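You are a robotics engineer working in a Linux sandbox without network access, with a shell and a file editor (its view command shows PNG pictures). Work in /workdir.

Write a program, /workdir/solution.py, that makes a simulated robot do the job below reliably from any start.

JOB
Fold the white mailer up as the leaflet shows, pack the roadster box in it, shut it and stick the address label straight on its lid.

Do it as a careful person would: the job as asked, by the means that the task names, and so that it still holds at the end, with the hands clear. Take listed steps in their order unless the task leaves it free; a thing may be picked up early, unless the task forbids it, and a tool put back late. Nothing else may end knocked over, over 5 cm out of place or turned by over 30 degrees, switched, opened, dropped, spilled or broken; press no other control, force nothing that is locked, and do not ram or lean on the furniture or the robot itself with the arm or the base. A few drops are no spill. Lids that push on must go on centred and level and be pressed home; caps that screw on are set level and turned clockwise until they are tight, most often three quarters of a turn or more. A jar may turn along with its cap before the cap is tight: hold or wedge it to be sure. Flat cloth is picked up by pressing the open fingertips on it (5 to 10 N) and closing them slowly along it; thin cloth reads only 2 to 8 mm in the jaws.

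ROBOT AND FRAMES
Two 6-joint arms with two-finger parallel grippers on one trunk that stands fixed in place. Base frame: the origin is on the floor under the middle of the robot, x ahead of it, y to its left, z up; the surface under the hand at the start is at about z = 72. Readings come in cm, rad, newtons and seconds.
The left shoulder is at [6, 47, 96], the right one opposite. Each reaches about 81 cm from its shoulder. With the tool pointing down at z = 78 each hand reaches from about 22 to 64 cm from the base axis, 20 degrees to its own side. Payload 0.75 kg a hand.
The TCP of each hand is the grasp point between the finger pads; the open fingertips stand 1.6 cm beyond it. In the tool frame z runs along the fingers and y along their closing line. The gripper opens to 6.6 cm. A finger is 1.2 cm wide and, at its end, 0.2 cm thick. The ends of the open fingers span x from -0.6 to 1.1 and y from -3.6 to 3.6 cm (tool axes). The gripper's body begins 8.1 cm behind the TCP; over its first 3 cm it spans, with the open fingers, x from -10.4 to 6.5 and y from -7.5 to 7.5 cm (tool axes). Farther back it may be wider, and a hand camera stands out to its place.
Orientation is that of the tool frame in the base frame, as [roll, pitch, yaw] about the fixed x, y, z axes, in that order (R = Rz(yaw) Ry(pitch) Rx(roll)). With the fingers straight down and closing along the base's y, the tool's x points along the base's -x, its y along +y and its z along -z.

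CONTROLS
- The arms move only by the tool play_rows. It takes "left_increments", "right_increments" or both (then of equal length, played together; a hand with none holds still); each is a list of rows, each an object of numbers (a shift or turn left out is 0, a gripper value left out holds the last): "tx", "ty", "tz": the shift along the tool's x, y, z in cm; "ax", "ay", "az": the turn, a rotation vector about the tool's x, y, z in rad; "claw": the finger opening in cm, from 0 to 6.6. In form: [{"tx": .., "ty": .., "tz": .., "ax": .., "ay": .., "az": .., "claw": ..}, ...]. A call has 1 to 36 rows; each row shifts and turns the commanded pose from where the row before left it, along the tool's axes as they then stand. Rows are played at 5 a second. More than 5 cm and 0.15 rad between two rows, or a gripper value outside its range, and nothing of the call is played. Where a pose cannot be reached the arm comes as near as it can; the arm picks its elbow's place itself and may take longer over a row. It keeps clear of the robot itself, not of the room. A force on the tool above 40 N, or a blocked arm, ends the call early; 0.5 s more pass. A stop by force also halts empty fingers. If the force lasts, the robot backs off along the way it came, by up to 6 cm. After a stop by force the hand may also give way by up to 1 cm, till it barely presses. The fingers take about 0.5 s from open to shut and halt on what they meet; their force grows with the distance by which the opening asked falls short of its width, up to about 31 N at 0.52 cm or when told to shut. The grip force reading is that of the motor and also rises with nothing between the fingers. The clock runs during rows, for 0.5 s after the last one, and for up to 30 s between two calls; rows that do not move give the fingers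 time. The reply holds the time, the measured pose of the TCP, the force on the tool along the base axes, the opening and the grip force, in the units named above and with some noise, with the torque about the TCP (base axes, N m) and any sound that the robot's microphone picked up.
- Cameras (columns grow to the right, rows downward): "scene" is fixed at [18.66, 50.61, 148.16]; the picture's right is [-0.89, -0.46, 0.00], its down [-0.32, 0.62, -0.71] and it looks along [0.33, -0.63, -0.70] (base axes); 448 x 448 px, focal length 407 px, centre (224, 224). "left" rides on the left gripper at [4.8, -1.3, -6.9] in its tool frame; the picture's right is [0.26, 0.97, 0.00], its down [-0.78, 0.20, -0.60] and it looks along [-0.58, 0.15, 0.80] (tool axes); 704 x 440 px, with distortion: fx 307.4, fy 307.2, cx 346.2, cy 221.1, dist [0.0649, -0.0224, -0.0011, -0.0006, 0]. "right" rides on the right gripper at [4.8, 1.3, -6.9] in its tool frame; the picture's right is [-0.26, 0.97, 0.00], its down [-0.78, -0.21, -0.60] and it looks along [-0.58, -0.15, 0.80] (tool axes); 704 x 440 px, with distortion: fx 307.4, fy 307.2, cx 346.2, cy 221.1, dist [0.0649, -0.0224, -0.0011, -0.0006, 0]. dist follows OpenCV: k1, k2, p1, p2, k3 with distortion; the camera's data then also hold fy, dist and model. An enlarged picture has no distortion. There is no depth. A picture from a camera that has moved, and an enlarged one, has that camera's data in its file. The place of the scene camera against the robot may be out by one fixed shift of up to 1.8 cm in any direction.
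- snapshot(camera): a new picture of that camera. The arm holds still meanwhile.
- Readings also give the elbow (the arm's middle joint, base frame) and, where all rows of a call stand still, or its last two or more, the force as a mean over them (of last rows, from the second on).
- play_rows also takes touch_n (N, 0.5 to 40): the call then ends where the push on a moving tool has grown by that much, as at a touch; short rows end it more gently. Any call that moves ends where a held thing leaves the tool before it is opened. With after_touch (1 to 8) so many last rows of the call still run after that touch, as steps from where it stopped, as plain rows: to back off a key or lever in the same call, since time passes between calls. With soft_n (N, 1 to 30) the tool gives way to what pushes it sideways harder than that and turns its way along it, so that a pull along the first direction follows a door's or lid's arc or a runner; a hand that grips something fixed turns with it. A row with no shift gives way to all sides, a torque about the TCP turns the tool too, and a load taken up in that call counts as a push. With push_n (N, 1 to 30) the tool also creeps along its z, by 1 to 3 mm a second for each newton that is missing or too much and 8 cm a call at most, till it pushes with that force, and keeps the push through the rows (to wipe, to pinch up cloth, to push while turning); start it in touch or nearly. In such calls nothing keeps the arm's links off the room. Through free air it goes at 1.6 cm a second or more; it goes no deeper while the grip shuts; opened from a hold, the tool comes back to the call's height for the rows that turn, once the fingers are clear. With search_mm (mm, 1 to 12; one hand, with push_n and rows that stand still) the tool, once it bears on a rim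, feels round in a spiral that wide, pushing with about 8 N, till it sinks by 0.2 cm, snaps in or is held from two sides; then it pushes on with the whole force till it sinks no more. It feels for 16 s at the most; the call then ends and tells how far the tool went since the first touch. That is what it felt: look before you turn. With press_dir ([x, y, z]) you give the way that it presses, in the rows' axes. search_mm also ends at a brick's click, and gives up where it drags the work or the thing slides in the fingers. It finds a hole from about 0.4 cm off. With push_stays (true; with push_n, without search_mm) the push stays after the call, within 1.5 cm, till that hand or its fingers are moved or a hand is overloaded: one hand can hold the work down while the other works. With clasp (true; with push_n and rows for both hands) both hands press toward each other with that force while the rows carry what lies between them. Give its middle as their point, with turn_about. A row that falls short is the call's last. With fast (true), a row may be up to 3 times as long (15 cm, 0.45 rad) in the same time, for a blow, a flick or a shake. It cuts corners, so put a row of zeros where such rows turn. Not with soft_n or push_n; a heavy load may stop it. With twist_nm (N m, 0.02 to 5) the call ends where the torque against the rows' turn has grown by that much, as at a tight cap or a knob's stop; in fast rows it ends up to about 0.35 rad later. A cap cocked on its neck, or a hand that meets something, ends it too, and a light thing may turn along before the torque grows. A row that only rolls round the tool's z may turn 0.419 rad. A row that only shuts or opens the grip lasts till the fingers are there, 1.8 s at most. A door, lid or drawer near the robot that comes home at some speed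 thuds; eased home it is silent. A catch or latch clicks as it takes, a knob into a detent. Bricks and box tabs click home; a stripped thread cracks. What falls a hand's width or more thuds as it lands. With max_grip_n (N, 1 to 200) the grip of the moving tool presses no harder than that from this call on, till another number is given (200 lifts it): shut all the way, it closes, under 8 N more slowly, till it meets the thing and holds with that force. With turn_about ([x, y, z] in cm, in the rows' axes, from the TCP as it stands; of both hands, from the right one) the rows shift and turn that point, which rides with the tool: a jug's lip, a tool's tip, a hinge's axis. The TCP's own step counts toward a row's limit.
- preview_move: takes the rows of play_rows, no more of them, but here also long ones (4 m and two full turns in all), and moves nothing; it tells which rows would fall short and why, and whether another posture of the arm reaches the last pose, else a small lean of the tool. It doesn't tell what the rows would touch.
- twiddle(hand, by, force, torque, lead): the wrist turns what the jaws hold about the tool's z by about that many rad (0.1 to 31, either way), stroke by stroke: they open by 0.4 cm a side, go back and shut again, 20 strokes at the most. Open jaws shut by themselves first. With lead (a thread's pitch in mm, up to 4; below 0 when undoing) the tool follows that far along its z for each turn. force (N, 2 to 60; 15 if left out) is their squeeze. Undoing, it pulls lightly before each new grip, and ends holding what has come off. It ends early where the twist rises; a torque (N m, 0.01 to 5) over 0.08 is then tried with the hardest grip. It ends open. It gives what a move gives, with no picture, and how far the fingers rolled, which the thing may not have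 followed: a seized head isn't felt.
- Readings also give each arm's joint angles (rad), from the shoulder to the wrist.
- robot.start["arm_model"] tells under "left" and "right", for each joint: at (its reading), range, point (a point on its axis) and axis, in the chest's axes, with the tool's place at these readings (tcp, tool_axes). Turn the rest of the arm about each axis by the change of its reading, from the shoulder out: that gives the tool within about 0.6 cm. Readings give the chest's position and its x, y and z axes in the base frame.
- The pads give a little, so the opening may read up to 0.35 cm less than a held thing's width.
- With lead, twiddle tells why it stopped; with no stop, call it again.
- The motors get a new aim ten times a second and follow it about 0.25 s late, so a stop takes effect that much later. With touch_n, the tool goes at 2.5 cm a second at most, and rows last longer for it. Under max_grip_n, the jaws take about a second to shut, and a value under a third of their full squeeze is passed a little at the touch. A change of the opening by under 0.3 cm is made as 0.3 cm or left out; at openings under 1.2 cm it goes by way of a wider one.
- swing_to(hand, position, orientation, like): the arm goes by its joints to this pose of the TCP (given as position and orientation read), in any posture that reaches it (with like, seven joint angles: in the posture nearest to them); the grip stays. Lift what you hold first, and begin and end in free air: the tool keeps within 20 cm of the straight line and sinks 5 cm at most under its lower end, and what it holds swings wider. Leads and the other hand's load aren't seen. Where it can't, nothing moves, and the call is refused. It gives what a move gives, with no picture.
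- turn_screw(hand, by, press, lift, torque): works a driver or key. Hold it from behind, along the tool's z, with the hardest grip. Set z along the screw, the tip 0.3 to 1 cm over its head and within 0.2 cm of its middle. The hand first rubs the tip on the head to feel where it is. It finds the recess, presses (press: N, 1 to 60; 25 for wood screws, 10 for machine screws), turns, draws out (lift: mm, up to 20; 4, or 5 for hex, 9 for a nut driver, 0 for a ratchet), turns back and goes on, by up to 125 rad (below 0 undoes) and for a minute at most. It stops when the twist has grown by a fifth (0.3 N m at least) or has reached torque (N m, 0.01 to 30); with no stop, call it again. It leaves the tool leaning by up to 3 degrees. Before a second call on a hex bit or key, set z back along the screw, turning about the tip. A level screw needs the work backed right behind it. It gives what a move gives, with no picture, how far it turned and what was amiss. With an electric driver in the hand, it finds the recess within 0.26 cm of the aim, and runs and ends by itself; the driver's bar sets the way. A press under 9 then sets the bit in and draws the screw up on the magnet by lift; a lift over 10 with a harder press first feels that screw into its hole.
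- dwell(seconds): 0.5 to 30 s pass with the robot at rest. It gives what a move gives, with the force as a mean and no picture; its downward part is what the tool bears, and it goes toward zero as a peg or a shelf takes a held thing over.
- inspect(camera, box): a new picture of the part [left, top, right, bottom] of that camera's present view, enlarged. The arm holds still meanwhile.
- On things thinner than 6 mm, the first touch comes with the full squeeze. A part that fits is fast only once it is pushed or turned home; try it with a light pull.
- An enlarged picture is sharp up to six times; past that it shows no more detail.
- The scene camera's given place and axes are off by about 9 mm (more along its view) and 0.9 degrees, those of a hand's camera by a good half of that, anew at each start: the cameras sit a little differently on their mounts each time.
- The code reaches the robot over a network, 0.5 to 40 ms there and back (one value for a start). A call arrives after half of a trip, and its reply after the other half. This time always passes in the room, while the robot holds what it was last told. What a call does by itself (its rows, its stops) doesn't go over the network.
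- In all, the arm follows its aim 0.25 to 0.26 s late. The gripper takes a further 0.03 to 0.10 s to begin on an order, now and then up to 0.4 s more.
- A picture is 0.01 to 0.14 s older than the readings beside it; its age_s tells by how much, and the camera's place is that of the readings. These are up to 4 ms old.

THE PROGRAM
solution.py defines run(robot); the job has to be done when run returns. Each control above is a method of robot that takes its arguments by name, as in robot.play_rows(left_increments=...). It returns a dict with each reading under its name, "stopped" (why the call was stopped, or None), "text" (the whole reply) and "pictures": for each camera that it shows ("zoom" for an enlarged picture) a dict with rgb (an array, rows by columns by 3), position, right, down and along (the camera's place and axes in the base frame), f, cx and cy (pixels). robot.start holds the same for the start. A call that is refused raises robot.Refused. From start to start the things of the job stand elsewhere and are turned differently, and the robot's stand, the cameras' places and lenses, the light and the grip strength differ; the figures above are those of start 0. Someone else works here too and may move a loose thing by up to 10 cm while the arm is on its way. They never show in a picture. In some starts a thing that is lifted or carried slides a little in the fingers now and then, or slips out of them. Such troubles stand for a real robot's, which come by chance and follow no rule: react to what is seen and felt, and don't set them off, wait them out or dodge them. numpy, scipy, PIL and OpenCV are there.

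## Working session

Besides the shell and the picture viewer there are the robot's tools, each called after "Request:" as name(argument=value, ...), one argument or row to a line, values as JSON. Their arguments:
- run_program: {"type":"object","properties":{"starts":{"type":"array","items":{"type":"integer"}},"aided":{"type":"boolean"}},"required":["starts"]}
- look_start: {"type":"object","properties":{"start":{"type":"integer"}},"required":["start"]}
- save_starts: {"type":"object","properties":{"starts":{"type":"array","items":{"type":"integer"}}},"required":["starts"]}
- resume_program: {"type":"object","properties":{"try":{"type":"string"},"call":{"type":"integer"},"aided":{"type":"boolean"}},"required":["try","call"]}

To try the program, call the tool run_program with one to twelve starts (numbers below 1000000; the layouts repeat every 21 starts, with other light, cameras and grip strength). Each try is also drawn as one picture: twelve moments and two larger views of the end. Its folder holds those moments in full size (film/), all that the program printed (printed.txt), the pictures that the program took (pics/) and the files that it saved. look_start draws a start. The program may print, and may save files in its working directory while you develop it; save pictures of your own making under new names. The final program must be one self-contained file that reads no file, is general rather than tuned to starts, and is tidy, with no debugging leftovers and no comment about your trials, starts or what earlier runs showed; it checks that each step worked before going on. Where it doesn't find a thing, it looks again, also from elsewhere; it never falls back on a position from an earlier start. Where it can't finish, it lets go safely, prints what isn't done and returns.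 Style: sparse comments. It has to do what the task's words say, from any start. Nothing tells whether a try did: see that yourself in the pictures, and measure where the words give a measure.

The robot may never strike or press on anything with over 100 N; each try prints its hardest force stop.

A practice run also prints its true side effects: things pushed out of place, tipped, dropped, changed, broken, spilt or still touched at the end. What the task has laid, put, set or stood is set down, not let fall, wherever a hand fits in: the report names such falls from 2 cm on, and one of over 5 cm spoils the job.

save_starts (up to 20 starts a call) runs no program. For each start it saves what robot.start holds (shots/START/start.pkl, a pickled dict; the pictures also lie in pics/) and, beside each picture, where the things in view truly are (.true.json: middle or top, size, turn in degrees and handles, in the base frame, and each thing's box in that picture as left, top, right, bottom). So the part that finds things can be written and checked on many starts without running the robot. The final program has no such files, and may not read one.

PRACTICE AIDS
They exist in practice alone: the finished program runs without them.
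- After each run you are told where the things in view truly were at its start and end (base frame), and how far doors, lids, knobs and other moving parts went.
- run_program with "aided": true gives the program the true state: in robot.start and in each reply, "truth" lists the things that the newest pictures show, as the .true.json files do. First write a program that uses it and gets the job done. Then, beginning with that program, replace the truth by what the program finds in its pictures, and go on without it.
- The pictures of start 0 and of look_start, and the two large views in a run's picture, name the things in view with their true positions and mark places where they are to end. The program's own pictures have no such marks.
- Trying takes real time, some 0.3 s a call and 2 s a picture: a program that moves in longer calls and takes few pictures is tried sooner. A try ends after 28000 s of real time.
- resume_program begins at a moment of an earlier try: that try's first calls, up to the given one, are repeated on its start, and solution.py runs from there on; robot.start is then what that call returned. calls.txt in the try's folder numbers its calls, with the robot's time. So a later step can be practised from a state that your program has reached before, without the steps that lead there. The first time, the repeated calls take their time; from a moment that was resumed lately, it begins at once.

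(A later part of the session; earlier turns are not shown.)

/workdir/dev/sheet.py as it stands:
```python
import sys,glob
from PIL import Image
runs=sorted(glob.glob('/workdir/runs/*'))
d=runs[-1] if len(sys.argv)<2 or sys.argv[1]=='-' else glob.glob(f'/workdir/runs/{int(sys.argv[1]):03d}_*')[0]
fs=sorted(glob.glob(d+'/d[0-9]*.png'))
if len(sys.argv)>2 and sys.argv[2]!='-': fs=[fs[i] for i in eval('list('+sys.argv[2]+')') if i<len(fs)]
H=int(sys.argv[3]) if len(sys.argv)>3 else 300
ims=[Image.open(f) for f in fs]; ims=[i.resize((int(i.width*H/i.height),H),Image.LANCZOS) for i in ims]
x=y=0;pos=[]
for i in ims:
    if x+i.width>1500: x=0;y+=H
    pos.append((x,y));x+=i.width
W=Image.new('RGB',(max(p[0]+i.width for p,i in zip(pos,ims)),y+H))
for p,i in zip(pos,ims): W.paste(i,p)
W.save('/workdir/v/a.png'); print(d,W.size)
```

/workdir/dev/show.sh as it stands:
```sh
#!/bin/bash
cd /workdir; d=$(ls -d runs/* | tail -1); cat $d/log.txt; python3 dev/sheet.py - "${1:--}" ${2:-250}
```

Request:
resume_program(
  try="044_start8",
  call=43,
  aided=true,
)

```text
start 8: the program ran to its end; ended at 139 s after 48 calls; force stops 0; side effects: parcel lid is still touched; parcel right dust is still touched; picture: runs/050_start8/film.png
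truly, at the start (base frame, cm): white mailer middle [37.9, -1.5, 72.1], turned -85.0 degrees; roadster box middle [53.6, 31.9, 73.7], turned 41.0 degrees; white mailer inside top [38.3, -1.5, 72.3], turned -85.0 degrees; address label middle [52.9, -34.6, 79.5], turned -79.0 degrees; white mailer left outer wall middle [36.9, 9.7, 72.1], turned to -0.0 degrees (shut 90.0, open 0.0); white mailer left wall top middle [36.6, 12.4, 72.1], turned to 0.0 degrees (shut 90.0, open 0.0); white mailer left front ear middle [29.4, 8.5, 72.1], turned to -0.0 degrees (shut 90.0, open 0.0); white mailer left inner wall middle [36.4, 15.1, 72.1], turned to 0.0 degrees (shut 90.0, open 0.0); white mailer left back ear middle [44.4, 9.9, 72.1], turned to 0.0 degrees (shut 90.0, open 0.0); white mailer right front ear middle [31.3, -12.9, 72.1], turned to -0.0 degrees (shut 90.0, open 0.0); white mailer front wall middle [30.3, -2.2, 72.1], turned to 0.0 degrees (shut 90.0, open 0.0); white mailer right outer wall middle [38.9, -12.7, 72.1], turned to -0.0 degrees (shut 90.0, open 0.0); white mailer right wall top middle [39.1, -15.4, 72.1], turned to 0.0 degrees (shut 90.0, open 0.0); white mailer right inner wall middle [39.4, -18.1, 72.1], turned to 0.0 degrees (shut 90.0, open 0.0); white mailer back wall middle [45.5, -0.8, 72.1], turned to -0.0 degrees (shut 90.0, open 0.0); white mailer left lid wing middle [52.2, 9.2, 72.1], turned to 0.0 degrees (shut 90.0, open 0.0)
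truly, at the end (base frame, cm): white mailer middle [32.5, -3.3, 72.3], turned -94.0 degrees; roadster box middle [53.6, 31.9, 73.7], turned 41.0 degrees; white mailer inside top [32.9, -3.4, 72.5], turned -94.0 degrees; address label middle [52.9, -34.6, 79.5], turned -79.0 degrees; white mailer right lid wing middle [31.1, -12.5, 79.8], turned to 3.5 degrees (shut 90.0, open 0.0); white mailer right front ear middle [26.3, -13.6, 74.8], turned to 5.1 degrees (shut 90.0, open 0.0); white mailer lid middle [32.0, -3.2, 79.6], turned to 39.6 degrees (shut 90.0, open 0.0); white mailer right back ear middle [35.5, -14.2, 74.4], turned to 20.7 degrees (shut 90.0, open 0.0); white mailer right outer wall middle [31.7, -14.5, 72.3], turned to -4.8 degrees (shut 90.0, open 0.0); white mailer tuck flap middle [26.0, -2.7, 83.5], turned to -0.0 degrees (shut 90.0, open 0.0); white mailer front wall middle [26.9, -2.9, 74.6], turned to 80.4 degrees (shut 90.0, open 0.0); white mailer right wall top middle [31.5, -17.3, 72.1], turned to 3.9 degrees (shut 90.0, open 0.0); white mailer back wall middle [37.0, -3.6, 74.6], turned to 107.8 degrees (shut 90.0, open 0.0); white mailer right inner wall middle [31.3, -19.9, 72.1], turned to -0.0 degrees (shut 90.0, open 0.0); white mailer left lid wing middle [32.6, 6.2, 79.5], turned to 0.1 degrees (shut 90.0, open 0.0); white mailer left front ear middle [27.7, 7.9, 74.3], turned to -1.2 degrees (shut 90.0, open 0.0)
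truly, parts that move: white mailer left outer wall turns from 90 (shut) to 0 (open) degrees: -0 at the start, -0 to 0.6 on the way, 0.6 at the end; white mailer left wall top turns from 90 (shut) to 0 (open) degrees: 0 at the start, 0 to 0 on the way, -0 at the end; white mailer left front ear turns from 90 (shut) to 0 (open) degrees: -0 at the start, -1.2 to -0 on the way, -1.2 at the end; white mailer left inner wall turns from 90 (shut) to 0 (open) degrees: 0 at the start, 0 to 0 on the way, -0 at the end; white mailer left back ear turns from 90 (shut) to 0 (open) degrees: 0 at the start, 0 to 0.5 on the way, 0.5 at the end; white mailer right front ear turns from 90 (shut) to 0 (open) degrees: -0 at the start, -0 to 5.1 on the way, 5.1 at the end; white mailer front wall turns from 90 (shut) to 0 (open) degrees: 0 at the start, 0 to 80.8 on the way, 80.4 at the end; white mailer right outer wall turns from 90 (shut) to 0 (open) degrees: -0 at the start, -4.8 to 1 on the way, -4.8 at the end
```

```bash
cd /workdir; dev/show.sh
```

```text
== lid @43
[ 0.89  0.84  1.41  0.77  0.6  -1.25]
gap 1.8 body z 8.3 q4..6 [0.1 0.6 0.7] [0.1 0.6 0.7]
    land [13.64  7.02  0.21] [ 1.6 -2.8  0.9] 5.49
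    holder l tip [0.   1.35 0.5 ] err [-0.06  0.08 -0.08] F [ 0.2  2.5 20. ] w 6.58
    push [13.22  7.08  0.31] [ 3.9 -1.8  0.6] 4.34
    load [13.19  7.06  0.32] [7.7 1.  0.8] 4.41
    lift [11.13  6.78  4.25] [ 1.2 -1.2 -2.9] 4.3
[0] pried: FW=81 LOW=1 RBE=21 RFE=5 RLW=1 ROW=1 RWT=1 M=[33.3, -3.8, 72.1] -94.0 t0
    low [10.95  9.55  0.54] [ 2.4 -4.3  2.1] 6.58
gap 3.6 body z 1.5 q4..6 [-1.4 -0.8  2.1] [-1.4 -0.8  2.2]
     r tip [6.43 8.6  5.61] err [ 0.79  0.48 -0.41] F [ 5.5 10.6 -7.5] w 6.61
[1] rod: BW=45 FW=81 LOW=1 RBE=32 RFE=5 RLW=1 ROW=1 RWT=1 M=[33.4, -3.7, 72.1] -94.0 t0
gap 3.8 body z 2.9 q4..6 [-1.7 -1.2  1.3] [-1.7 -1.1  1.5]
     r tip [6.89 4.89 5.41] err [ 0.2  -0.04 -0.07] F [ 4.3 -1.2 -0.3] w 6.61
[2] out: BW=55 FW=81 LFE=-1 LOW=1 RBE=22 RFE=5 RLW=1 ROW=1 RWT=1 M=[33.4, -3.7, 72.1] -94.0 t0
     r tip [6.84 5.96 7.24] err [ 0.12 -0.52 -0.44] F [-2.9  5.3 -9. ] w 6.61
[3] out: BW=56 FW=81 LFE=-1 LOW=1 LID=1 RBE=22 RFE=5 RLW=1 ROW=1 RWT=1 M=[33.4, -3.7, 72.1] -94.0 t0
     r tip [ 6.76  8.4  10.47] err [ 0.01 -0.08 -0.08] F [-0.1 -0.4 -4.7] w 6.61
[4] out: BW=52 FW=81 LOW=1 LID=5 RBE=22 RFE=5 RLW=1 ROW=1 M=[33.4, -3.7, 72.1] -94.0 t0
     r tip [ 6.78  8.58 10.22] err [0.02 0.1  0.1 ] F [-3.1  6.7 -2.8] w 2.55
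[5] out: BW=60 FW=81 LOW=1 LID=7 RBE=22 RFE=5 RLW=1 ROW=1 M=[33.3, -3.7, 72.1] -94.0 t0
     r tip [6.83 9.98 9.8 ] err [0.07 0.39 0.14] F [ 1.6 -3.1  2.6] w 0.21
[6] pinched: BW=59 FW=81 LOW=1 LID=7 RBE=22 RFE=5 RLW=1 ROW=1 M=[33.3, -3.7, 72.1] -94.0 t0
[7] free: BW=56 FW=81 LID=8 RBE=22 RFE=5 ROW=1 RWT=1 M=[33.1, -3.6, 72.2] -95.0 t1
gap 39.2 body z 7.9 q4..6 [-1.6 -1.   0.8] [-1.4 -0.9  1. ]
     r tip [ 6.67  6.73 10.83] err [-0.02  0.34  0.23] F [-2.1  4.3 -2.7] w 0.21
[8] 85: BW=70 FW=80 LID=13 RBE=22 RFE=5 ROW=1 RWT=1 M=[32.5, -3.6, 72.2] -95.0 t1
gap 38.4 body z 7.9 q4..6 [-1.2 -0.8  0.1] [-0.9 -0.8  0.4]
     r tip [ 6.5   3.64 10.8 ] err [-0.13  0.28  0.51] F [-1.5  4.  -0.6] w 0.21
[9] 105: BW=91 FW=80 LID=14 RBE=22 RFE=5 ROW=1 RWT=1 M=[32.5, -3.5, 72.1] -94.0 t0
gap 38.4 body z 5.6 q4..6 [-0.7 -1.  -0.6] [-0.4 -0.9 -0.3]
     r tip [6.51 0.56 9.66] err [-0.22  0.62  0.91] F [ 2.2  2.9 11.2] w 0.21
[10] 125: BW=100 FW=80 LID=30 RBE=22 RFE=5 RLW=1 ROW=-1 RWT=1 M=[32.5, -3.4, 72.2] -94.0 t0
gap 38.8 body z 3.7 q4..6 [-0.2 -1.1 -0.8] [-0.2 -1.1 -0.8]
     r tip [ 6.52 -0.54  8.94] err [-0.29  0.65  1.12] F [ 1.2  2.6 11.6] w 0.24
[11] 133: BW=104 FW=80 LID=36 RBE=21 RFE=5 RLW=3 ROW=-3 RWT=3 M=[32.5, -3.3, 72.3] -94.0 t1
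gap 39.5 body z 2.0 q4..6 [-0.1 -1.3 -0.9] [-0.1 -1.3 -0.9]
     r tip [ 6.57 -1.28  8.29] err [-0.32  0.79  1.4 ] F [ 1.7  2.  11.3] w 0.28
[12] 140: BW=108 FW=80 LID=40 RBE=21 RFE=5 RLW=4 ROW=-5 RWT=4 M=[32.5, -3.3, 72.3] -94.0 t1
/workdir/runs/050_start8 (1500, 750)
```

```bash
cd /workdir; ls; ls dev; cat dev/mk.sh; cat dev/show.sh; cat dev/kin.py dev/arm.py
```

```text
__pycache__
dev
pics
runs
shots
solution.py
start0
v
arm.py
base0.py
dbg.py
e1.py
e2.py
e3.py
e4.py
e5.py
e6.py
e7.py
e8.py
fit.pkl
fit2.pkl
geo.py
kin.py
mk.sh
ops0.py
ops1.py
rect.py
sheet.py
show.sh
t1.py
t2.py
t3.py
t4.py
t5.py
t6.py
t7.py
t8.py
t9.py
#!/bin/bash
cd /workdir/dev; cat kin.py arm.py geo.py dbg.py "$@" > ../solution.py
python3 - <<'P'
import os,glob,pickle,base64
f=os.environ.get("FROM")
if f:
    n,name=f.split(":"); d=glob.glob(f"/workdir/runs/{int(n):03d}_*")[0]; m=pickle.load(open(d+"/marks.pkl","rb"))[name]
    t=f"RESUME = pickle.loads(__import__('base64').b64decode({base64.b64encode(pickle.dumps(m))!r}))\n"; print("try",os.path.basename(d),"call",m["n"])
else: t="RESUME = None\n"
open("/workdir/solution.py","a").write(t)
P
python3 -m py_compile ../solution.py
#!/bin/bash
cd /workdir; d=$(ls -d runs/* | tail -1); cat $d/log.txt; python3 dev/sheet.py - "${1:--}" ${2:-250}
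import numpy as np, cv2, json, pickle, time, re
from scipy.spatial.transform import Rotation as Rot
from PIL import Image
np.set_printoptions(precision=2, suppress=True, linewidth=200)

def C(a): return np.cos(np.radians(a))
def S(a): return np.sin(np.radians(a))
def rx(a): return np.array([[1, 0, 0], [0, C(a), -S(a)], [0, S(a), C(a)]])
def ry(a): return np.array([[C(a), 0, S(a)], [0, 1, 0], [-S(a), 0, C(a)]])
def rz(a): return np.array([[C(a), -S(a), 0], [S(a), C(a), 0], [0, 0, 1]])
def unit(v): v = np.array(v, float); return v / np.linalg.norm(v)
def frame(z, y):
    z = unit(z); y = np.array(y, float); y = unit(y - z * (y @ z))
    return np.column_stack([np.cross(y, z), y, z])
DOWN = frame([0, 0, -1], [0, 1, 0])
FLANGE = ry(-90) @ DOWN
SIDE = {"left": -1, "right": 1}
UPPER, BEND, FORE, HAND = np.hypot(30, 5.955), np.arctan2(5.955, 30), 30.0, 20.0
def shoulder(h): return np.array([6, -47 * SIDE[h], 96.0])
def links(h, q):
    """A point on each joint's axis, the axes, and the tool's axes."""
    s = SIDE[h]; d = np.degrees(q)
    Z = rz(s * d[0]); A = Z @ ry(d[1] + d[2] - 90); B = A @ rx(s * d[3]); D = B @ ry(d[4])
    o = shoulder(h); e = o + UPPER * Z @ [np.sin(q[1] + BEND), 0, np.cos(q[1] + BEND)]; w = e + FORE * A[:, 0]
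    return np.array([o, o, e, w, w, w]), np.array([s * Z[:, 2], Z[:, 1], Z[:, 1], s * A[:, 0], B[:, 1], s * D[:, 0]]), D @ rx(s * d[5]) @ FLANGE
def fk(h, q):
    at, _, R = links(h, q)
    return at[5] + HAND * R[:, 2], R
def wrap(a): return (a + np.pi) % (2 * np.pi) - np.pi
def ik(h, p, R, near):
    s = SIDE[h]
    w = p - HAND * R[:, 2] - shoulder(h)
    yaw = np.arctan2(w[1], w[0]); r = np.hypot(w[0], w[1]); D = np.hypot(r, w[2])
    if D > UPPER + FORE - 0.05: return None
    a = np.arccos((UPPER ** 2 + D * D - FORE ** 2) / (2 * UPPER * D)); b = np.arccos((FORE ** 2 + D * D - UPPER ** 2) / (2 * FORE * D))
    el = np.arctan2(w[2], r)
    q1 = np.pi / 2 - el - a - BEND; pitch = b - el
    W = (rz(np.degrees(yaw)) @ ry(np.degrees(pitch))).T @ R @ FLANGE.T
    best = None
    for k in (1, -1):
        q5 = k * np.arccos(np.clip(W[0, 0], -1, 1))
        q = np.array([s * yaw, q1, pitch + np.pi / 2 - q1, s * np.arctan2(k * W[1, 0], -k * W[2, 0]), q5, s * np.arctan2(k * W[0, 1], k * W[0, 2])])
        q[[3, 5]] = near[[3, 5]] + wrap(q[[3, 5]] - near[[3, 5]])
        if best is None or np.abs(q - near).sum() < np.abs(best - near).sum(): best = q
    return best
def joints(r, h): return np.delete(np.array(r[h + "_joint angles"], float), 2)
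def pose_of(r, h): return np.array(r[h + "_position"], float), Rot.from_euler("xyz", r[h + "_orientation"]).as_matrix()
def angle(R): return np.degrees(np.linalg.norm(Rot.from_matrix(R).as_rotvec()))

KEYS = ("tx", "ty", "tz", "ax", "ay", "az", "claw")
TIP = np.array([0.25, 0, 1.6])
def rv(x): return Rot.from_rotvec(x).as_matrix()
def log3(R): return Rot.from_matrix(R).as_rotvec()
STIFF = np.array([170, 330, 300, 35, 100, 35])
LIMITS = np.array([[-3.05, -1.81, .04, -3.05, -1.83, -3.05], [3.05, 1.22, 3.1, 3.05, 2.19, 3.05]])
ZERO = np.zeros(3)
def jac(h, q):
    at, axes, R = links(h, q)
    return np.cross(axes, at[5] + R @ (TIP + [0, 0, HAND]) - at).T / 100

class Arm:
    def __init__(s, h, start):
        s.h = h
        s.q = joints(start, h)
        s.cal = np.zeros(12)
        s.learnt = np.zeros((2, 6))
        s.read(start)
        s.cmd = pose_of(start, h); s.qc = s.q.copy(); s.qd = s.q.copy()
        s.claw = min(start[h + "_grip_width"], 6.6)
        s.goal = s.pose()
        s.run = np.zeros(6); s.f = ZERO; s.ff = np.zeros(6)
    def read(s, r):
        q = joints(r, s.h); q2 = ik(s.h, *pose_of(r, s.h), q)
        s.q = q2 if q2 is not None and np.abs(q2 - q).max() < .01 else q
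        s.force = np.array(r[s.h + "_force"]); s.width = r[s.h + "_grip_width"]
    def lag(s, q):
        """How far each joint comes to rest from its command after moving up (row 0) or down (row 1)."""
        at, axes, R = links(s.h, q)
        lever = lambda p, n: -np.cross(axes, p - at)[:, 2] * (np.arange(6) < n)
        load = .0981 * (.75 * lever(at[2], 2) + .4 * lever(at[3], 3) + .9 * lever(at[5] + R @ [-1, 0, 7], 6))
        sag = load * [0, .185, .11, .35, .38, .3]; band = np.abs(load) * [0, .1, .045, 0, 0, 0] + [.18, .5, .35, .1, .28, .15]
        return np.radians([sag - band, sag + band]) + s.learnt
    def learn(s):
        miss = s.q - s.qc - s.lag(s.q)
        for j in np.flatnonzero(np.abs(s.run) > .012):
            k = int(s.run[j] < 0); d = np.clip(miss[k, j], -.015, .015)
            s.learnt[k, j] += .3 * d
    def base(s):
        B = rv(s.cal[9:12]); c = np.array([35, 0, 72.])
        return B, c - B @ c + s.cal[6:9]
    def pose(s, q=None):
        p, R = fk(s.h, (s.q if q is None else q) + s.cal[:6]); B, t = s.base()
        return B @ (p + R @ TIP) + t, B @ R
    def solve(s, p, R, near):
        B, t = s.base()
        q = ik(s.h, B.T @ (p - R @ TIP - t), B.T @ R, near + s.cal[:6])
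        return None if q is None else q - s.cal[:6]

DATA = []
class Stopped(Exception): pass
class Rig:
    def __init__(s, robot):
        s.robot = robot; s.last = robot.start
        s.arm = {h: Arm(h, robot.start) for h in SIDE}
    def took(s, r):
        s.last = r
        for a in s.arm.values(): a.read(r)
        return r
    def move(s, speed=10., free=True, wait=0, carry=False, **kw):
        paths = {h: kw.pop(h) for h in SIDE if h in kw}
        n = max(len(p) for p in paths.values())
        pts = {h: [] for h in paths}; leg = []
        cur = {h: (*s.arm[h].goal, s.arm[h].claw, s.arm[h].f) for h in paths}
        for i in range(n):
            nxt = {}
            for h, path in paths.items():
                w = path[min(i, len(path) - 1)]
                nxt[h] = (np.array(w[0], float), cur[h][1] if len(w) < 2 or w[1] is None else w[1], cur[h][2] if len(w) < 3 or w[2] is None else w[2], ZERO if len(w) < 4 else np.array(w[3], float))
            m = max(1, *[int(np.ceil(max(np.linalg.norm(nxt[h][0] - cur[h][0]) / (speed / 5), angle(cur[h][1].T @ nxt[h][1]) / min(5.5, speed * .8), np.linalg.norm(nxt[h][3] - cur[h][3]) / max(4, speed)) - 1e-6)) for h in paths])
            for h in paths:
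                (p0, R0, c0, f0), (p1, R1, c1, f1) = cur[h], nxt[h]; d = log3(R0.T @ R1)
                pts[h] += [(p0 + (p1 - p0) * k / m, R0 @ rv(d * k / m), c0 + (c1 - c0) * k / m, f0 + (f1 - f0) * k / m) for k in range(1, m + 1)]
            cur = nxt; leg += [i] * m
        plan = {}
        for h in paths:
            a = s.arm[h]; q, e, run = a.qd, a.qc - a.qd - a.ff, a.run.copy(); plan[h] = [(a.cmd, a.claw)]
            for p, R, c, f in pts[h] + pts[h][-1:] * wait:
                q2 = a.solve(p, R, q)
                if q2 is None: raise RuntimeError(f"{h} cannot reach {p}")
                d = q2 - q; q = q2
                run = np.where(d * run < -1e-12, d, run + d); lag = a.lag(q)
                e = e + np.clip(np.where(run > 0, -lag[0], -lag[1]) - e, -.03, .03) * np.clip(np.abs(run) / .003, 0, 1)
                ff = jac(h, q + a.cal[:6]).T @ f / STIFF if f.any() else np.zeros(6)
                plan[h].append((fk(h, q + e + ff), c))
            pts[h] = plan[h][-1][0], q, q + e + ff, (p, R), c, run, f, ff
        rows = {h: [] for h in paths}; leg += leg[-1:] * wait; legs = []
        for i in range(1, len(plan[h])):
            step = {h: (plan[h][i - 1][0][1].T @ (plan[h][i][0][0] - plan[h][i - 1][0][0]), log3(plan[h][i - 1][0][1].T @ plan[h][i][0][1])) for h in paths}
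            n = 1 + int(max(max(np.linalg.norm(t) / 4.8, np.linalg.norm(w) / .14) for t, w in step.values()))
            legs += [leg[i - 1]] * n
            for h, (t, w) in step.items():
                rows[h] += [dict(zip(KEYS, map(float, [*(rv(-w * k / n) @ t / n), *(w / n), np.clip(plan[h][i][1], 0, 6.6)]))) for k in range(n)]
        for i in range(0, len(rows[h]), 36):
            r = s.took(s.robot.play_rows(**{h + "_increments": rows[h][i:i + 36] for h in rows}, **kw))
            if r["stopped"]:
                if carry or "left the tool" not in r["stopped"]: raise Stopped(r["stopped"])
                print("slip", r["stopped"]); row = re.search(r"row (\d+)", r["stopped"]); k = legs[min(i + int(row[1]) - 1, len(legs) - 1)] if row else -1
                for h, a in s.arm.items():
                    goal, f = a.goal, a.f; s.sync(h)
                    if h not in paths: s.move(**{h: [(*goal, None, f)]}, free=False, speed=5)
                return s.move(speed, free, wait, **{h: p[min(k, len(p) - 1):] for h, p in paths.items()}, **kw)
        for h in paths:
            a = s.arm[h]; a.cmd, a.qd, a.qc, a.goal, a.claw, a.run, a.f, a.ff = pts[h]
            if np.linalg.norm(a.pose()[0] - a.goal[0]) > (1.5 if free else 3.5): raise Stopped(f"the {h} hand did not get there ")
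            if free and not a.f.any():
                DATA.append((h, a.qc.copy(), a.q.copy(), a.run.copy(), a.qd.copy(), a.force.copy(), speed)); a.learn()
    def touch(s, h, way, most, force=3., speed=1.5):
        """Moves straight on till the tool meets something, and tells whether it did."""
        a = s.arm[h]; p, R = a.cmd; n = int(np.ceil(most * 5 / speed))
        r = s.took(s.robot.play_rows(**{h + "_increments": [dict(zip(KEYS, map(float, R.T @ way * most / n)))] * n}, touch_n=force))
        if r["stopped"] and "as was asked" not in r["stopped"]: raise Stopped(r["stopped"])
        a.run = a.q - a.qd; a.qd = a.q.copy(); a.goal = a.pose()
        a.qc = a.q - np.where(a.run > 0, *a.lag(a.q)); a.cmd = fk(h, a.qc)
        return bool(r["stopped"])
    def jaws(s, h, claw, rows=3, **kw):
        s.arm[h].claw = claw
        s.took(s.robot.play_rows(**{h + "_increments": [dict(claw=claw)] * rows}, **kw))
        return s.arm[h].width
    def aloft(s, h, p, R):
        """The same tool pose, high enough for the wrist to turn freely."""
        w = p - 21.6 * R[:, 2] - shoulder(h); up = max(0, 10 - w[2])
        flat = w * [1, 1, 0]; most = np.sqrt(57 ** 2 - (w[2] + up) ** 2)
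        return p + up * np.array([0, 0, 1]) - flat * max(0, 1 - most / np.linalg.norm(flat)), R
    def goto(s, h, path, speed=20, then=()):
        """Up, over by the joints, and down along the path."""
        a = s.arm[h]; top = s.aloft(h, *a.goal)
        if np.linalg.norm(top[0] - a.goal[0]) > 2: s.swing_joints(h, s.follow(h, a.q, [a.goal, top])[-1])
        top = s.aloft(h, *path[0][:2]); Q = s.follow(h, s.posture(h, [*path, *then]), [path[0], top])
        s.swing_joints(h, Q[-1])
        if len(path[0]) > 2 and path[0][2] is not None and abs(path[0][2] - a.claw) > .05: s.jaws(h, path[0][2], 1, max_grip_n=200)
        s.swing_joints(h, Q[0]); a.goal = path[0][:2]
        if path[1:]: s.move(**{h: path[1:]}, speed=speed)
    def follow(s, h, q, poses):
        Q = [q]
        for (p0, R, *_), (p1, *_) in zip(poses, poses[1:]):
            for k in np.linspace(0, 1, 9)[1:]:
                q = s.arm[h].solve(p0 + (p1 - p0) * k, R, Q[-1])
                if q is None: raise Stopped(f"{h} cannot reach {p1}")
                Q.append(np.clip(q, LIMITS[0] + .05, LIMITS[1] - .05))
        return Q
    def posture(s, h, poses):
        """The joint angles for the first pose from which the arm follows all the others best."""
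        a = s.arm[h]; best = None
        for near in ([0, 0, 0, 0, 1, 0], [0, 0, 0, 1.5, 1, 0], [0, 0, 0, -1.5, 1, 0], [0, 0, 0, 0, -1, 0], [0, 0, 0, 2.5, 1, -2.5], [0, 0, 0, -2.5, 1, 2.5], [0, 0, 0, 1.5, -1, 2], [0, 0, 0, -1.5, -1, -2]):
            Q = [np.array(near, float)]
            for p, R2, *_ in poses:
                R = R if R2 is None else R2; q = a.solve(p, R, Q[-1])
                if q is None: raise Stopped(f"{h} cannot reach {p}")
                if len(Q) == 1: q[[3, 5]] = wrap(q[[3, 5]])
                Q.append(q)
            Q = np.array(Q[1:]); top = np.abs(Q).max(0)
            cost = top[3] * 1.2 + top[5] * .3 + (Q[0, 4] < 0) * 1.5 + 100 * np.maximum(0, np.maximum(LIMITS[0] + .15 - Q, Q - LIMITS[1] + .15)).max()
            if best is None or cost < best[0]: best = cost, Q[0]
        return best[1]
    def swing(s, h, p, R, claw=None, f=None, then=()):
        s.swing_joints(h, s.posture(h, [(p, R), *then])); s.arm[h].goal = p, R
        if claw is not None: s.arm[h].claw = claw
    def swing_joints(s, h, q):
        a = s.arm[h]; run = q - a.q; lag = a.lag(q); qc = q - np.where(run > 0, lag[0], lag[1]); cmd = fk(h, qc)
        r = s.took(s.robot.swing_to(hand=h, position=cmd[0].tolist(), orientation=Rot.from_matrix(cmd[1]).as_euler("xyz").tolist(), like=np.insert(qc, 2, 0).tolist()))
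        if r["stopped"]: raise Stopped(r["stopped"])
        a.cmd, a.qc, a.qd, a.run, a.goal, a.f, a.ff = cmd, qc, q, run, a.pose(q), ZERO, np.zeros(6)
        DATA.append((h, a.qc.copy(), a.q.copy(), a.run.copy(), a.qd.copy(), a.force.copy(), -1))
    def sync(s, h): s.swing_joints(h, s.arm[h].q.copy())
```

```bash
cd /workdir; cat dev/geo.py dev/dbg.py dev/ops0.py dev/ops1.py dev/e6.py
```

```text
U, V, UP = np.eye(3)
HANDS = {1: "right", -1: "left"}
def tool(back, cam):
    """Tool axes from the way toward the wrist and the side on which the camera rides."""
    z = -unit(back); x = unit(cam - z * (np.dot(cam, z)))
    return np.column_stack([x, np.cross(z, x), z])
def lean(by, az):
    """Tool leaning by so many degrees toward an azimuth (from +u, toward +v), camera underneath."""
    d = np.array([C(az), S(az), 0])
    return tool(S(by) * d + C(by) * UP, d - UP * 1e-3 if by < 80 else -UP)
def mirror(R):
    return np.diag([-1., 1, 1]) @ R @ np.diag([1., -1, 1])
class Side:
    """Mailer coordinates for one hand, mirrored for the left one."""
    def __init__(s, M, sign): s.R, s.t = M; s.sign = sign; s.h = HANDS[sign]; s.m = np.array([sign, 1, 1.])
    def __call__(s, p, R=None, claw=None, f=ZERO):
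        if R is not None: R = s.R @ (R if s.sign > 0 else mirror(R))
        return s.R @ (s.m * p) + s.t, R, claw, s.R @ (s.m * f)
def tipat(p, R, w, side):
    """Where the middle between the tips has to be for the finger on that side to have its tip at p."""
    y = R[:, 1] * np.sign(R[:, 1] @ side)
    return np.array(p, float) - y * w / 2
def low(R):
    """How far the lowest corner of a fingertip lies under its middle."""
    return .6 * abs(R[2, 0])

SHORT = lambda n: "".join(w[0] for w in n.replace("white mailer ", "").split()).upper() if n not in ("white mailer lid",) else "LID"
class Dbg:
    def __init__(s, g):
        s.g = g; s.n = 0; s.T = {}; s.sc = g.robot.start["pictures"].get("scene"); s.note(g.robot.start)
    def note(s, r):
        new = {t["name"]: t for t in r.get("truth", [])}; s.T.update(new)
        return " ".join(f"{SHORT(n)}={t['now']:.0f}" for n, t in sorted(new.items()) if "now" in t and abs(t["now"]) > .5) + (f" M={new['white mailer']['centre']} {new['white mailer']['yaw']} t{new['white mailer']['tilt']}" if "white mailer" in new else "")
    def M(s):
        m = s.T["white mailer"]; return rz(m["yaw"]), np.array([*m["centre"][:2], 72.0])
    def shot(s, tag, cam="scene", at=None, w=60):
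        if cam == "scene":
            if s.sc is None: s.sc = s.g.robot.snapshot(camera="scene")["pictures"]["scene"]
            P = s.M()[1] + [0, 0, 3] if at is None else at
            d = P - s.sc["position"]; c = np.array([d @ s.sc["right"], d @ s.sc["down"]]) / (d @ s.sc["along"]) * s.sc["f"] + 224
            c = np.clip(c, w, 448 - w)
            r = s.g.robot.inspect(camera="scene", box=[int(c[0] - w), int(c[1] - w), int(c[0] + w), int(c[1] + w)]); im = r["pictures"]["zoom"]["rgb"]
        else:
            r = s.g.robot.snapshot(camera=cam); im = r["pictures"][cam]["rgb"]
        im = np.ascontiguousarray(im).copy(); cv2.putText(im, f"{s.n} {tag}", (5, 20), 0, .7, (255, 255, 0), 2)
        Image.fromarray(im).save(f"d{s.n:03d}.png"); print(f"[{s.n}] {tag}:", s.note(r)); s.n += 1
    def at(s, h, tag=""):
        a = s.g.arm[h]; R, t = s.M(); p = a.pose()[0]
        print("   ", tag, h[0], "tip", R.T @ (p - t), "err", R.T @ (p - a.goal[0]), "F", (R.T @ a.force).round(1), "w", a.width)
CAL8 = dict(left=[1.44, .62, -.49, -5.93, -.56, .87, -.56, -.6, -.06, .37, -.78, -.65], right=[-.46, -.58, .65, 1.17, .74, -1.32, .53, -.02, .07, -.18, -.02, -.01])
def cal8(g):
    for h, c in CAL8.items():
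        c = np.array(c); c[:6] = np.radians(c[:6]); c[9:] = np.radians(c[9:]); g.arm[h].cal = c; g.arm[h].goal = g.arm[h].pose()
_log = open("log.txt", "w", buffering=1)
_print = print
def print(*a, **k): _print(*a, **k, file=_log)
def _box(lo, hi, st=1.5):
    ax = [np.linspace(a, b, max(2, int((b - a) / st) + 2)) for a, b in zip(lo, hi)]
    return np.stack(np.meshgrid(*ax), -1).reshape(-1, 3)
BODY = np.vstack([_box([-3.2, -7.5, -12.7], [3.2, 7.5, -8.3]), _box([3, -3, -11], [6.3, 3, -7.5]), _box([-11.2, -2.5, -14.7], [-3, 2.5, -10.7]), _box([-3.5, -3.5, -23], [3.5, 3.5, -12.7])])
def cloud(p, R, w):
    f = [[sx * min(.6 + .33 * s_, 2.7), sy * (w / 2 + t * min(.2 + .42 * s_, 2.5)), -s_] for s_ in np.arange(0, 8.4, .7) for sx in (-1, 0, 1) for sy in (-1, 1) for t in (0, 1)]
    return np.vstack([BODY, f]) @ R.T + p
def gap(g, h, path):
    from scipy.spatial import cKDTree
    o = g.arm["left" if h == "right" else "right"]; T = cKDTree(cloud(*o.goal, o.claw)); a = g.arm[h]; R, c = a.goal[1], a.claw; d = []; z = []; q = a.qd; Q = []
    for w in path:
        R = R if len(w) < 2 or w[1] is None else w[1]; c = c if len(w) < 3 or w[2] is None else w[2]
        P = cloud(w[0], R, c); d.append(T.query(P)[0].min()); z.append(P[:len(BODY), 2].min() - 72); q = a.solve(w[0], R, q); Q.append(q)
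        if q is None: return f"unreachable {w[0]}"
    Q = np.array(Q)
    return f"gap {min(d):.1f} body z {min(z):.1f} q4..6 {Q[:, 3:].min(0).round(1)} {Q[:, 3:].max(0).round(1)}"
def rep(g, m, side, tag):
    a = g.arm[m.h]; p, Q = a.pose(); y = Q[:, 1] * np.sign(Q[:, 1] @ (m.R @ (m.m * side)))
    print("   ", tag, m.m * (m.R.T @ (p + y * a.width / 2 - m.t)), (m.m * (m.R.T @ np.array(g.last.get(m.h + "_mean force", a.force)))).round(1), a.width)
class Count:
    def __init__(s, robot): s.r = robot; s.n = 0; s.start = robot.start; s.Refused = robot.Refused
    def __getattr__(s, k):
        def call(**kw):
            r = getattr(s.r, k)(**kw); s.n += 1; return r
        return call
def stages(g, d, *steps):
    on = RESUME is None; marks = {}
    for name, f in steps:
        on = on or name == RESUME["name"]
        if not on: continue
        marks[name] = dict(name=name, n=g.robot.n, arms={h: dict(a.__dict__) for h, a in g.arm.items()}, T=dict(d.T), sc={k: v for k, v in d.sc.items() if k != "rgb"}, keep=dict(d.keep))
        marks[name] = pickle.loads(pickle.dumps(marks[name])); pickle.dump(marks, open("marks.pkl", "wb")); print(f"== {name} @{g.robot.n}")
        f()
def run(robot):
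    g = Rig(Count(robot)); cal8(g); d = Dbg(g); d.keep = {}
    if RESUME:
        for h, a in g.arm.items(): a.__dict__.update(RESUME["arms"][h])
        d.T, d.sc, g.robot.n, d.keep = RESUME["T"], RESUME["sc"], RESUME["n"], RESUME["keep"]
    try: go(g, d)
    except Stopped as e:
        print("STOPPED", e)
        for h in SIDE: d.at(h)
        d.shot("stop"); d.shot("stop", cam="left"); d.shot("stop", cam="right")
    finally: pickle.dump(DATA, open("data.pkl", "wb"))
def home(g, *hands):
    for h in hands: g.goto(h, [(np.array([30, -32 * SIDE[h], 93.]), DOWN)])
def approach(g, m, p, R, w, back=4, up=4):
    h = m.h
    p = np.array(p, float); hi = p - R[:, 2] * back; hi2 = hi + UP * up
    g.goto(h, [m(hi2, R, w), m(hi, R), m(p, R)], 12)
def hover(g, m, u, v, by=35, az=0, w=6.6):
    R = lean(by, az); p = np.array([u, v, .28 + low(R)])
    approach(g, m, p + UP, R, w, 0, 6)
def press(g, h, force=23):
    g.sync(h); p = g.arm[h].goal[0] * [1, 1, 0] + UP * (72.28 + low(g.arm[h].goal[1]))
    g.move(**{h: [(p,), (p, None, None, -force * UP)]}, speed=4, free=False)
def unhold(g, h):
    a = g.arm[h]; p, R = a.pose()
    g.move(**{h: [(p + 3 * UP, R), (p + 11 * UP, R)]}, speed=20)
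def leave(g, h, by=6, up=10):
    p, R = g.arm[h].goal
    g.move(**{h: [(p - R[:, 2] * by,), (p - R[:, 2] * by + up * UP,)]}, speed=15)
def wallpt(sv, u, r, a, off=0):
    return np.array([u, sv * (5.26 + r * C(a) + off * S(a)), .14 + r * S(a) - off * C(a)])
def about(axis, a): return rv(unit(axis) * np.radians(a))
def turned(p, R, centre, axis, a):
    Q = about(axis, a); return Q @ (np.array(p, float) - centre) + centre, Q @ R
def shut(g, h, at, force=200):
    g.arm[h].claw = 0
    g.move(**{h: [at]}, speed=2, free=False, wait=3, max_grip_n=9)
    g.move(**{h: [at]}, free=False, wait=2, max_grip_n=force)
def pry(g, d, m, o, E, n, path, cam, tilt=8, G=6, w=5.5, speed=5):
    h = m.h; E = np.array([*E, 0.]); arm = g.arm[h]
    R = tool(C(tilt) * UP + S(tilt) * n, cam)
    approach(g, m, tipat(E + n * .5 + UP * .9, R, w, n), R, w, 0); print(gap(g, h, [arm.goal]))
    if not g.touch(h, -UP, 2): print("no table")
    rep(g, m, n, f"land"); p = arm.goal[0]; out = m(n)[0] - m(ZERO)[0]
    press(g, o.h, 20); d.at(o.h, "holder")
    F = -G * out
    g.jaws(h, w - 1.2, 2); rep(g, m, n, f"push")
    g.move(**{h: [(p, None, None, F - 2 * UP)]}, speed=3, free=False); rep(g, m, n, f"load")
    g.move(**{h: [(p + m(x)[0] - m(ZERO)[0], None, None, F + UP) for x in path]}, speed=speed, free=False); rep(g, m, n, f"lift")
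def rod(g, d, m, o, sv, top, then=()):
    h = m.h; arm = g.arm[h]
    pry(g, d, m, o, (13.17, 6.9 * sv), U, [4.67 * np.array([C(a) - 1, 0, S(a)]) for a in (13, 26, 40)], -V)
    d.shot('pried', at=m([10, 7 * sv, 0])[0], w=50)
    p = arm.goal[0]; out = m(U)[0] - m(ZERO)[0]
    arm.claw = 6.6; g.move(**{h: [(p + out + UP,), (p + 3 * out + 3 * UP,)]}, max_grip_n=200, free=False)
    R = tool([C(33), 0, S(33)], -V)
    def at(p, f=ZERO): return m(tipat(p, R, 6.6, -UP), R, 6.6, f)
    def arc(a, F=0, u=7.3):
        r = np.interp(a, [10, 35], [3.5, 3.9])
        return at(wallpt(sv, u, r, a, .14) + [0, sv * .6, 0], F * np.array([0, -sv * S(a), C(a)]))
    g.goto(h, [at([16, sv * 8.4, 4])], then=then); g.move(**{h: [at([14.3, sv * 8.5, .8])]}, speed=8)
    g.move(**{h: [at([13.3, sv * 8.6, .55]), at([11, sv * 9.3, .5])]}, speed=4); rep(g, m, -UP, "low")
    path = [at([9, sv * 9.3, .5]), arc(11, 4, 8.5), arc(16, 6, 7.8), arc(22, 7, 7)] + [arc(a, 7) for a in np.linspace(35, top, 4)]; print(gap(g, h, path))
    g.move(**{h: path}, speed=4, free=False); d.at(h); d.shot("rod", w=90)
    if then: return
    g.move(**{h: [arc(a) for a in np.linspace(top, top / 2 - 8, 4)[1:]]}, speed=6, free=False)
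    leave(g, h, 7, 5)
def front(g, d, m, o, to):
    h = m.h; arm = g.arm[h]; hinge = np.array([8.5, -5.26, .14])
    R = tool(UP, -U); p = np.array([10.3, -5.26, 1.9])
    def edge(a, w, z=None): return m([10.3, -5.3 - 4.5 * C(a) + w / 2, z or max(.8, 4.5 * S(a) - 2.3)], R, w)
    g.goto(h, [edge(0, 4.8, 7)])
    g.move(**{h: [edge(0, 4.8, .9)]}, speed=7)
    g.move(**{h: [edge(a, 4.8) for a in (35, 48, 60, 72)]}, speed=3, free=False); d.shot("arc", cam=h)
    shut(g, h, m(p, R, 0)); d.at(h); d.shot("pinched", cam=h)
    unhold(g, o.h); home(g, o.h); d.shot("free")
    def at(m, a): return m(*turned(p - UP * .5 * min(1, max(a, 0) / 20), R, hinge, -U, a), 0)
    g.move(**{h: [at(m, a) for a in (10, 20, 30, 40, 48)]}, speed=5, free=False); d.at(h); d.shot(f"over", at=m(hinge)[0], w=70)
    g.took(g.robot.dwell(seconds=25))
    g.move(**{h: [at(m, a) for a in (40, 25, 10, -5)]}, speed=7, free=False)
    g.move(**{h: [at(Side(to, m.sign), -5)]}, speed=5, free=False)
    arm.claw = 4; g.move(**{h: [arm.goal[:1]]}, free=False, wait=2); leave(g, h, 6, 3); d.shot("done", cam=h)
def back(g, d, m, o):
    h = m.h; arm = g.arm[h]; hinge = np.array([0, 5.26, .14])
    def pose(a, off=0, w=6.6, u=6.5, r=10.5, F=0, tilt=30):
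        rad = np.array([0, C(a), S(a)]); nrm = np.array([0, -S(a), C(a)])
        R = tool(C(tilt) * U + S(tilt) * rad, -rad)
        return m(tipat(hinge + U * u + rad * r - nrm * (off + .14), R, w, -nrm), R, w, F * nrm)
    rod(g, d, m, o, 1, 55, then=[pose(a) for a in range(55, 141, 12)])
    path = [pose(55, r=4.3, F=6, tilt=35), pose(55, r=7, F=4), pose(55, F=2), pose(65, w=2.5, F=2)]; print(gap(g, h, path))
    for x in path: g.move(**{h: [x]}, speed=6, free=False); d.at(h); d.shot("out", w=90)
    shut(g, h, pose(65, -.14, 0)); d.at(h); d.shot("pinched", cam=h)
    unhold(g, o.h); home(g, o.h); d.shot("free", w=90)
    for A in ((75, 85), (95, 105), (115, 125), (133,), (140,)):
        path = [pose(a, -.14, 0) for a in A]; print(gap(g, h, path))
        g.move(**{h: path}, speed=6, free=False); d.at(h); d.shot(f"{A[-1]}", w=90)
def go(g, d):
    L = lambda: Side(d.M(), -1); Rr = lambda: Side(d.M(), 1)
    def a():
        home(g, "left", "right"); d.shot("start")
        hover(g, L(), 0, 0, 35, 0, 6.6); print(g.arm["left"].q)
        rod(g, d, Rr(), L(), -1, 88); d.shot("up", w=90)
    def b():
        front(g, d, Rr(), L(), (rz(-95), np.array([33, -4, 72.]))); home(g, "right"); d.shot("front up")
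    def c():
        hover(g, L(), 0, 1.3, 30, 0, 6.6); print(g.arm["left"].q)
        back(g, d, Rr(), L())
    stages(g, d, ("rod", a), ("pinch", b), ("lid", c))
```

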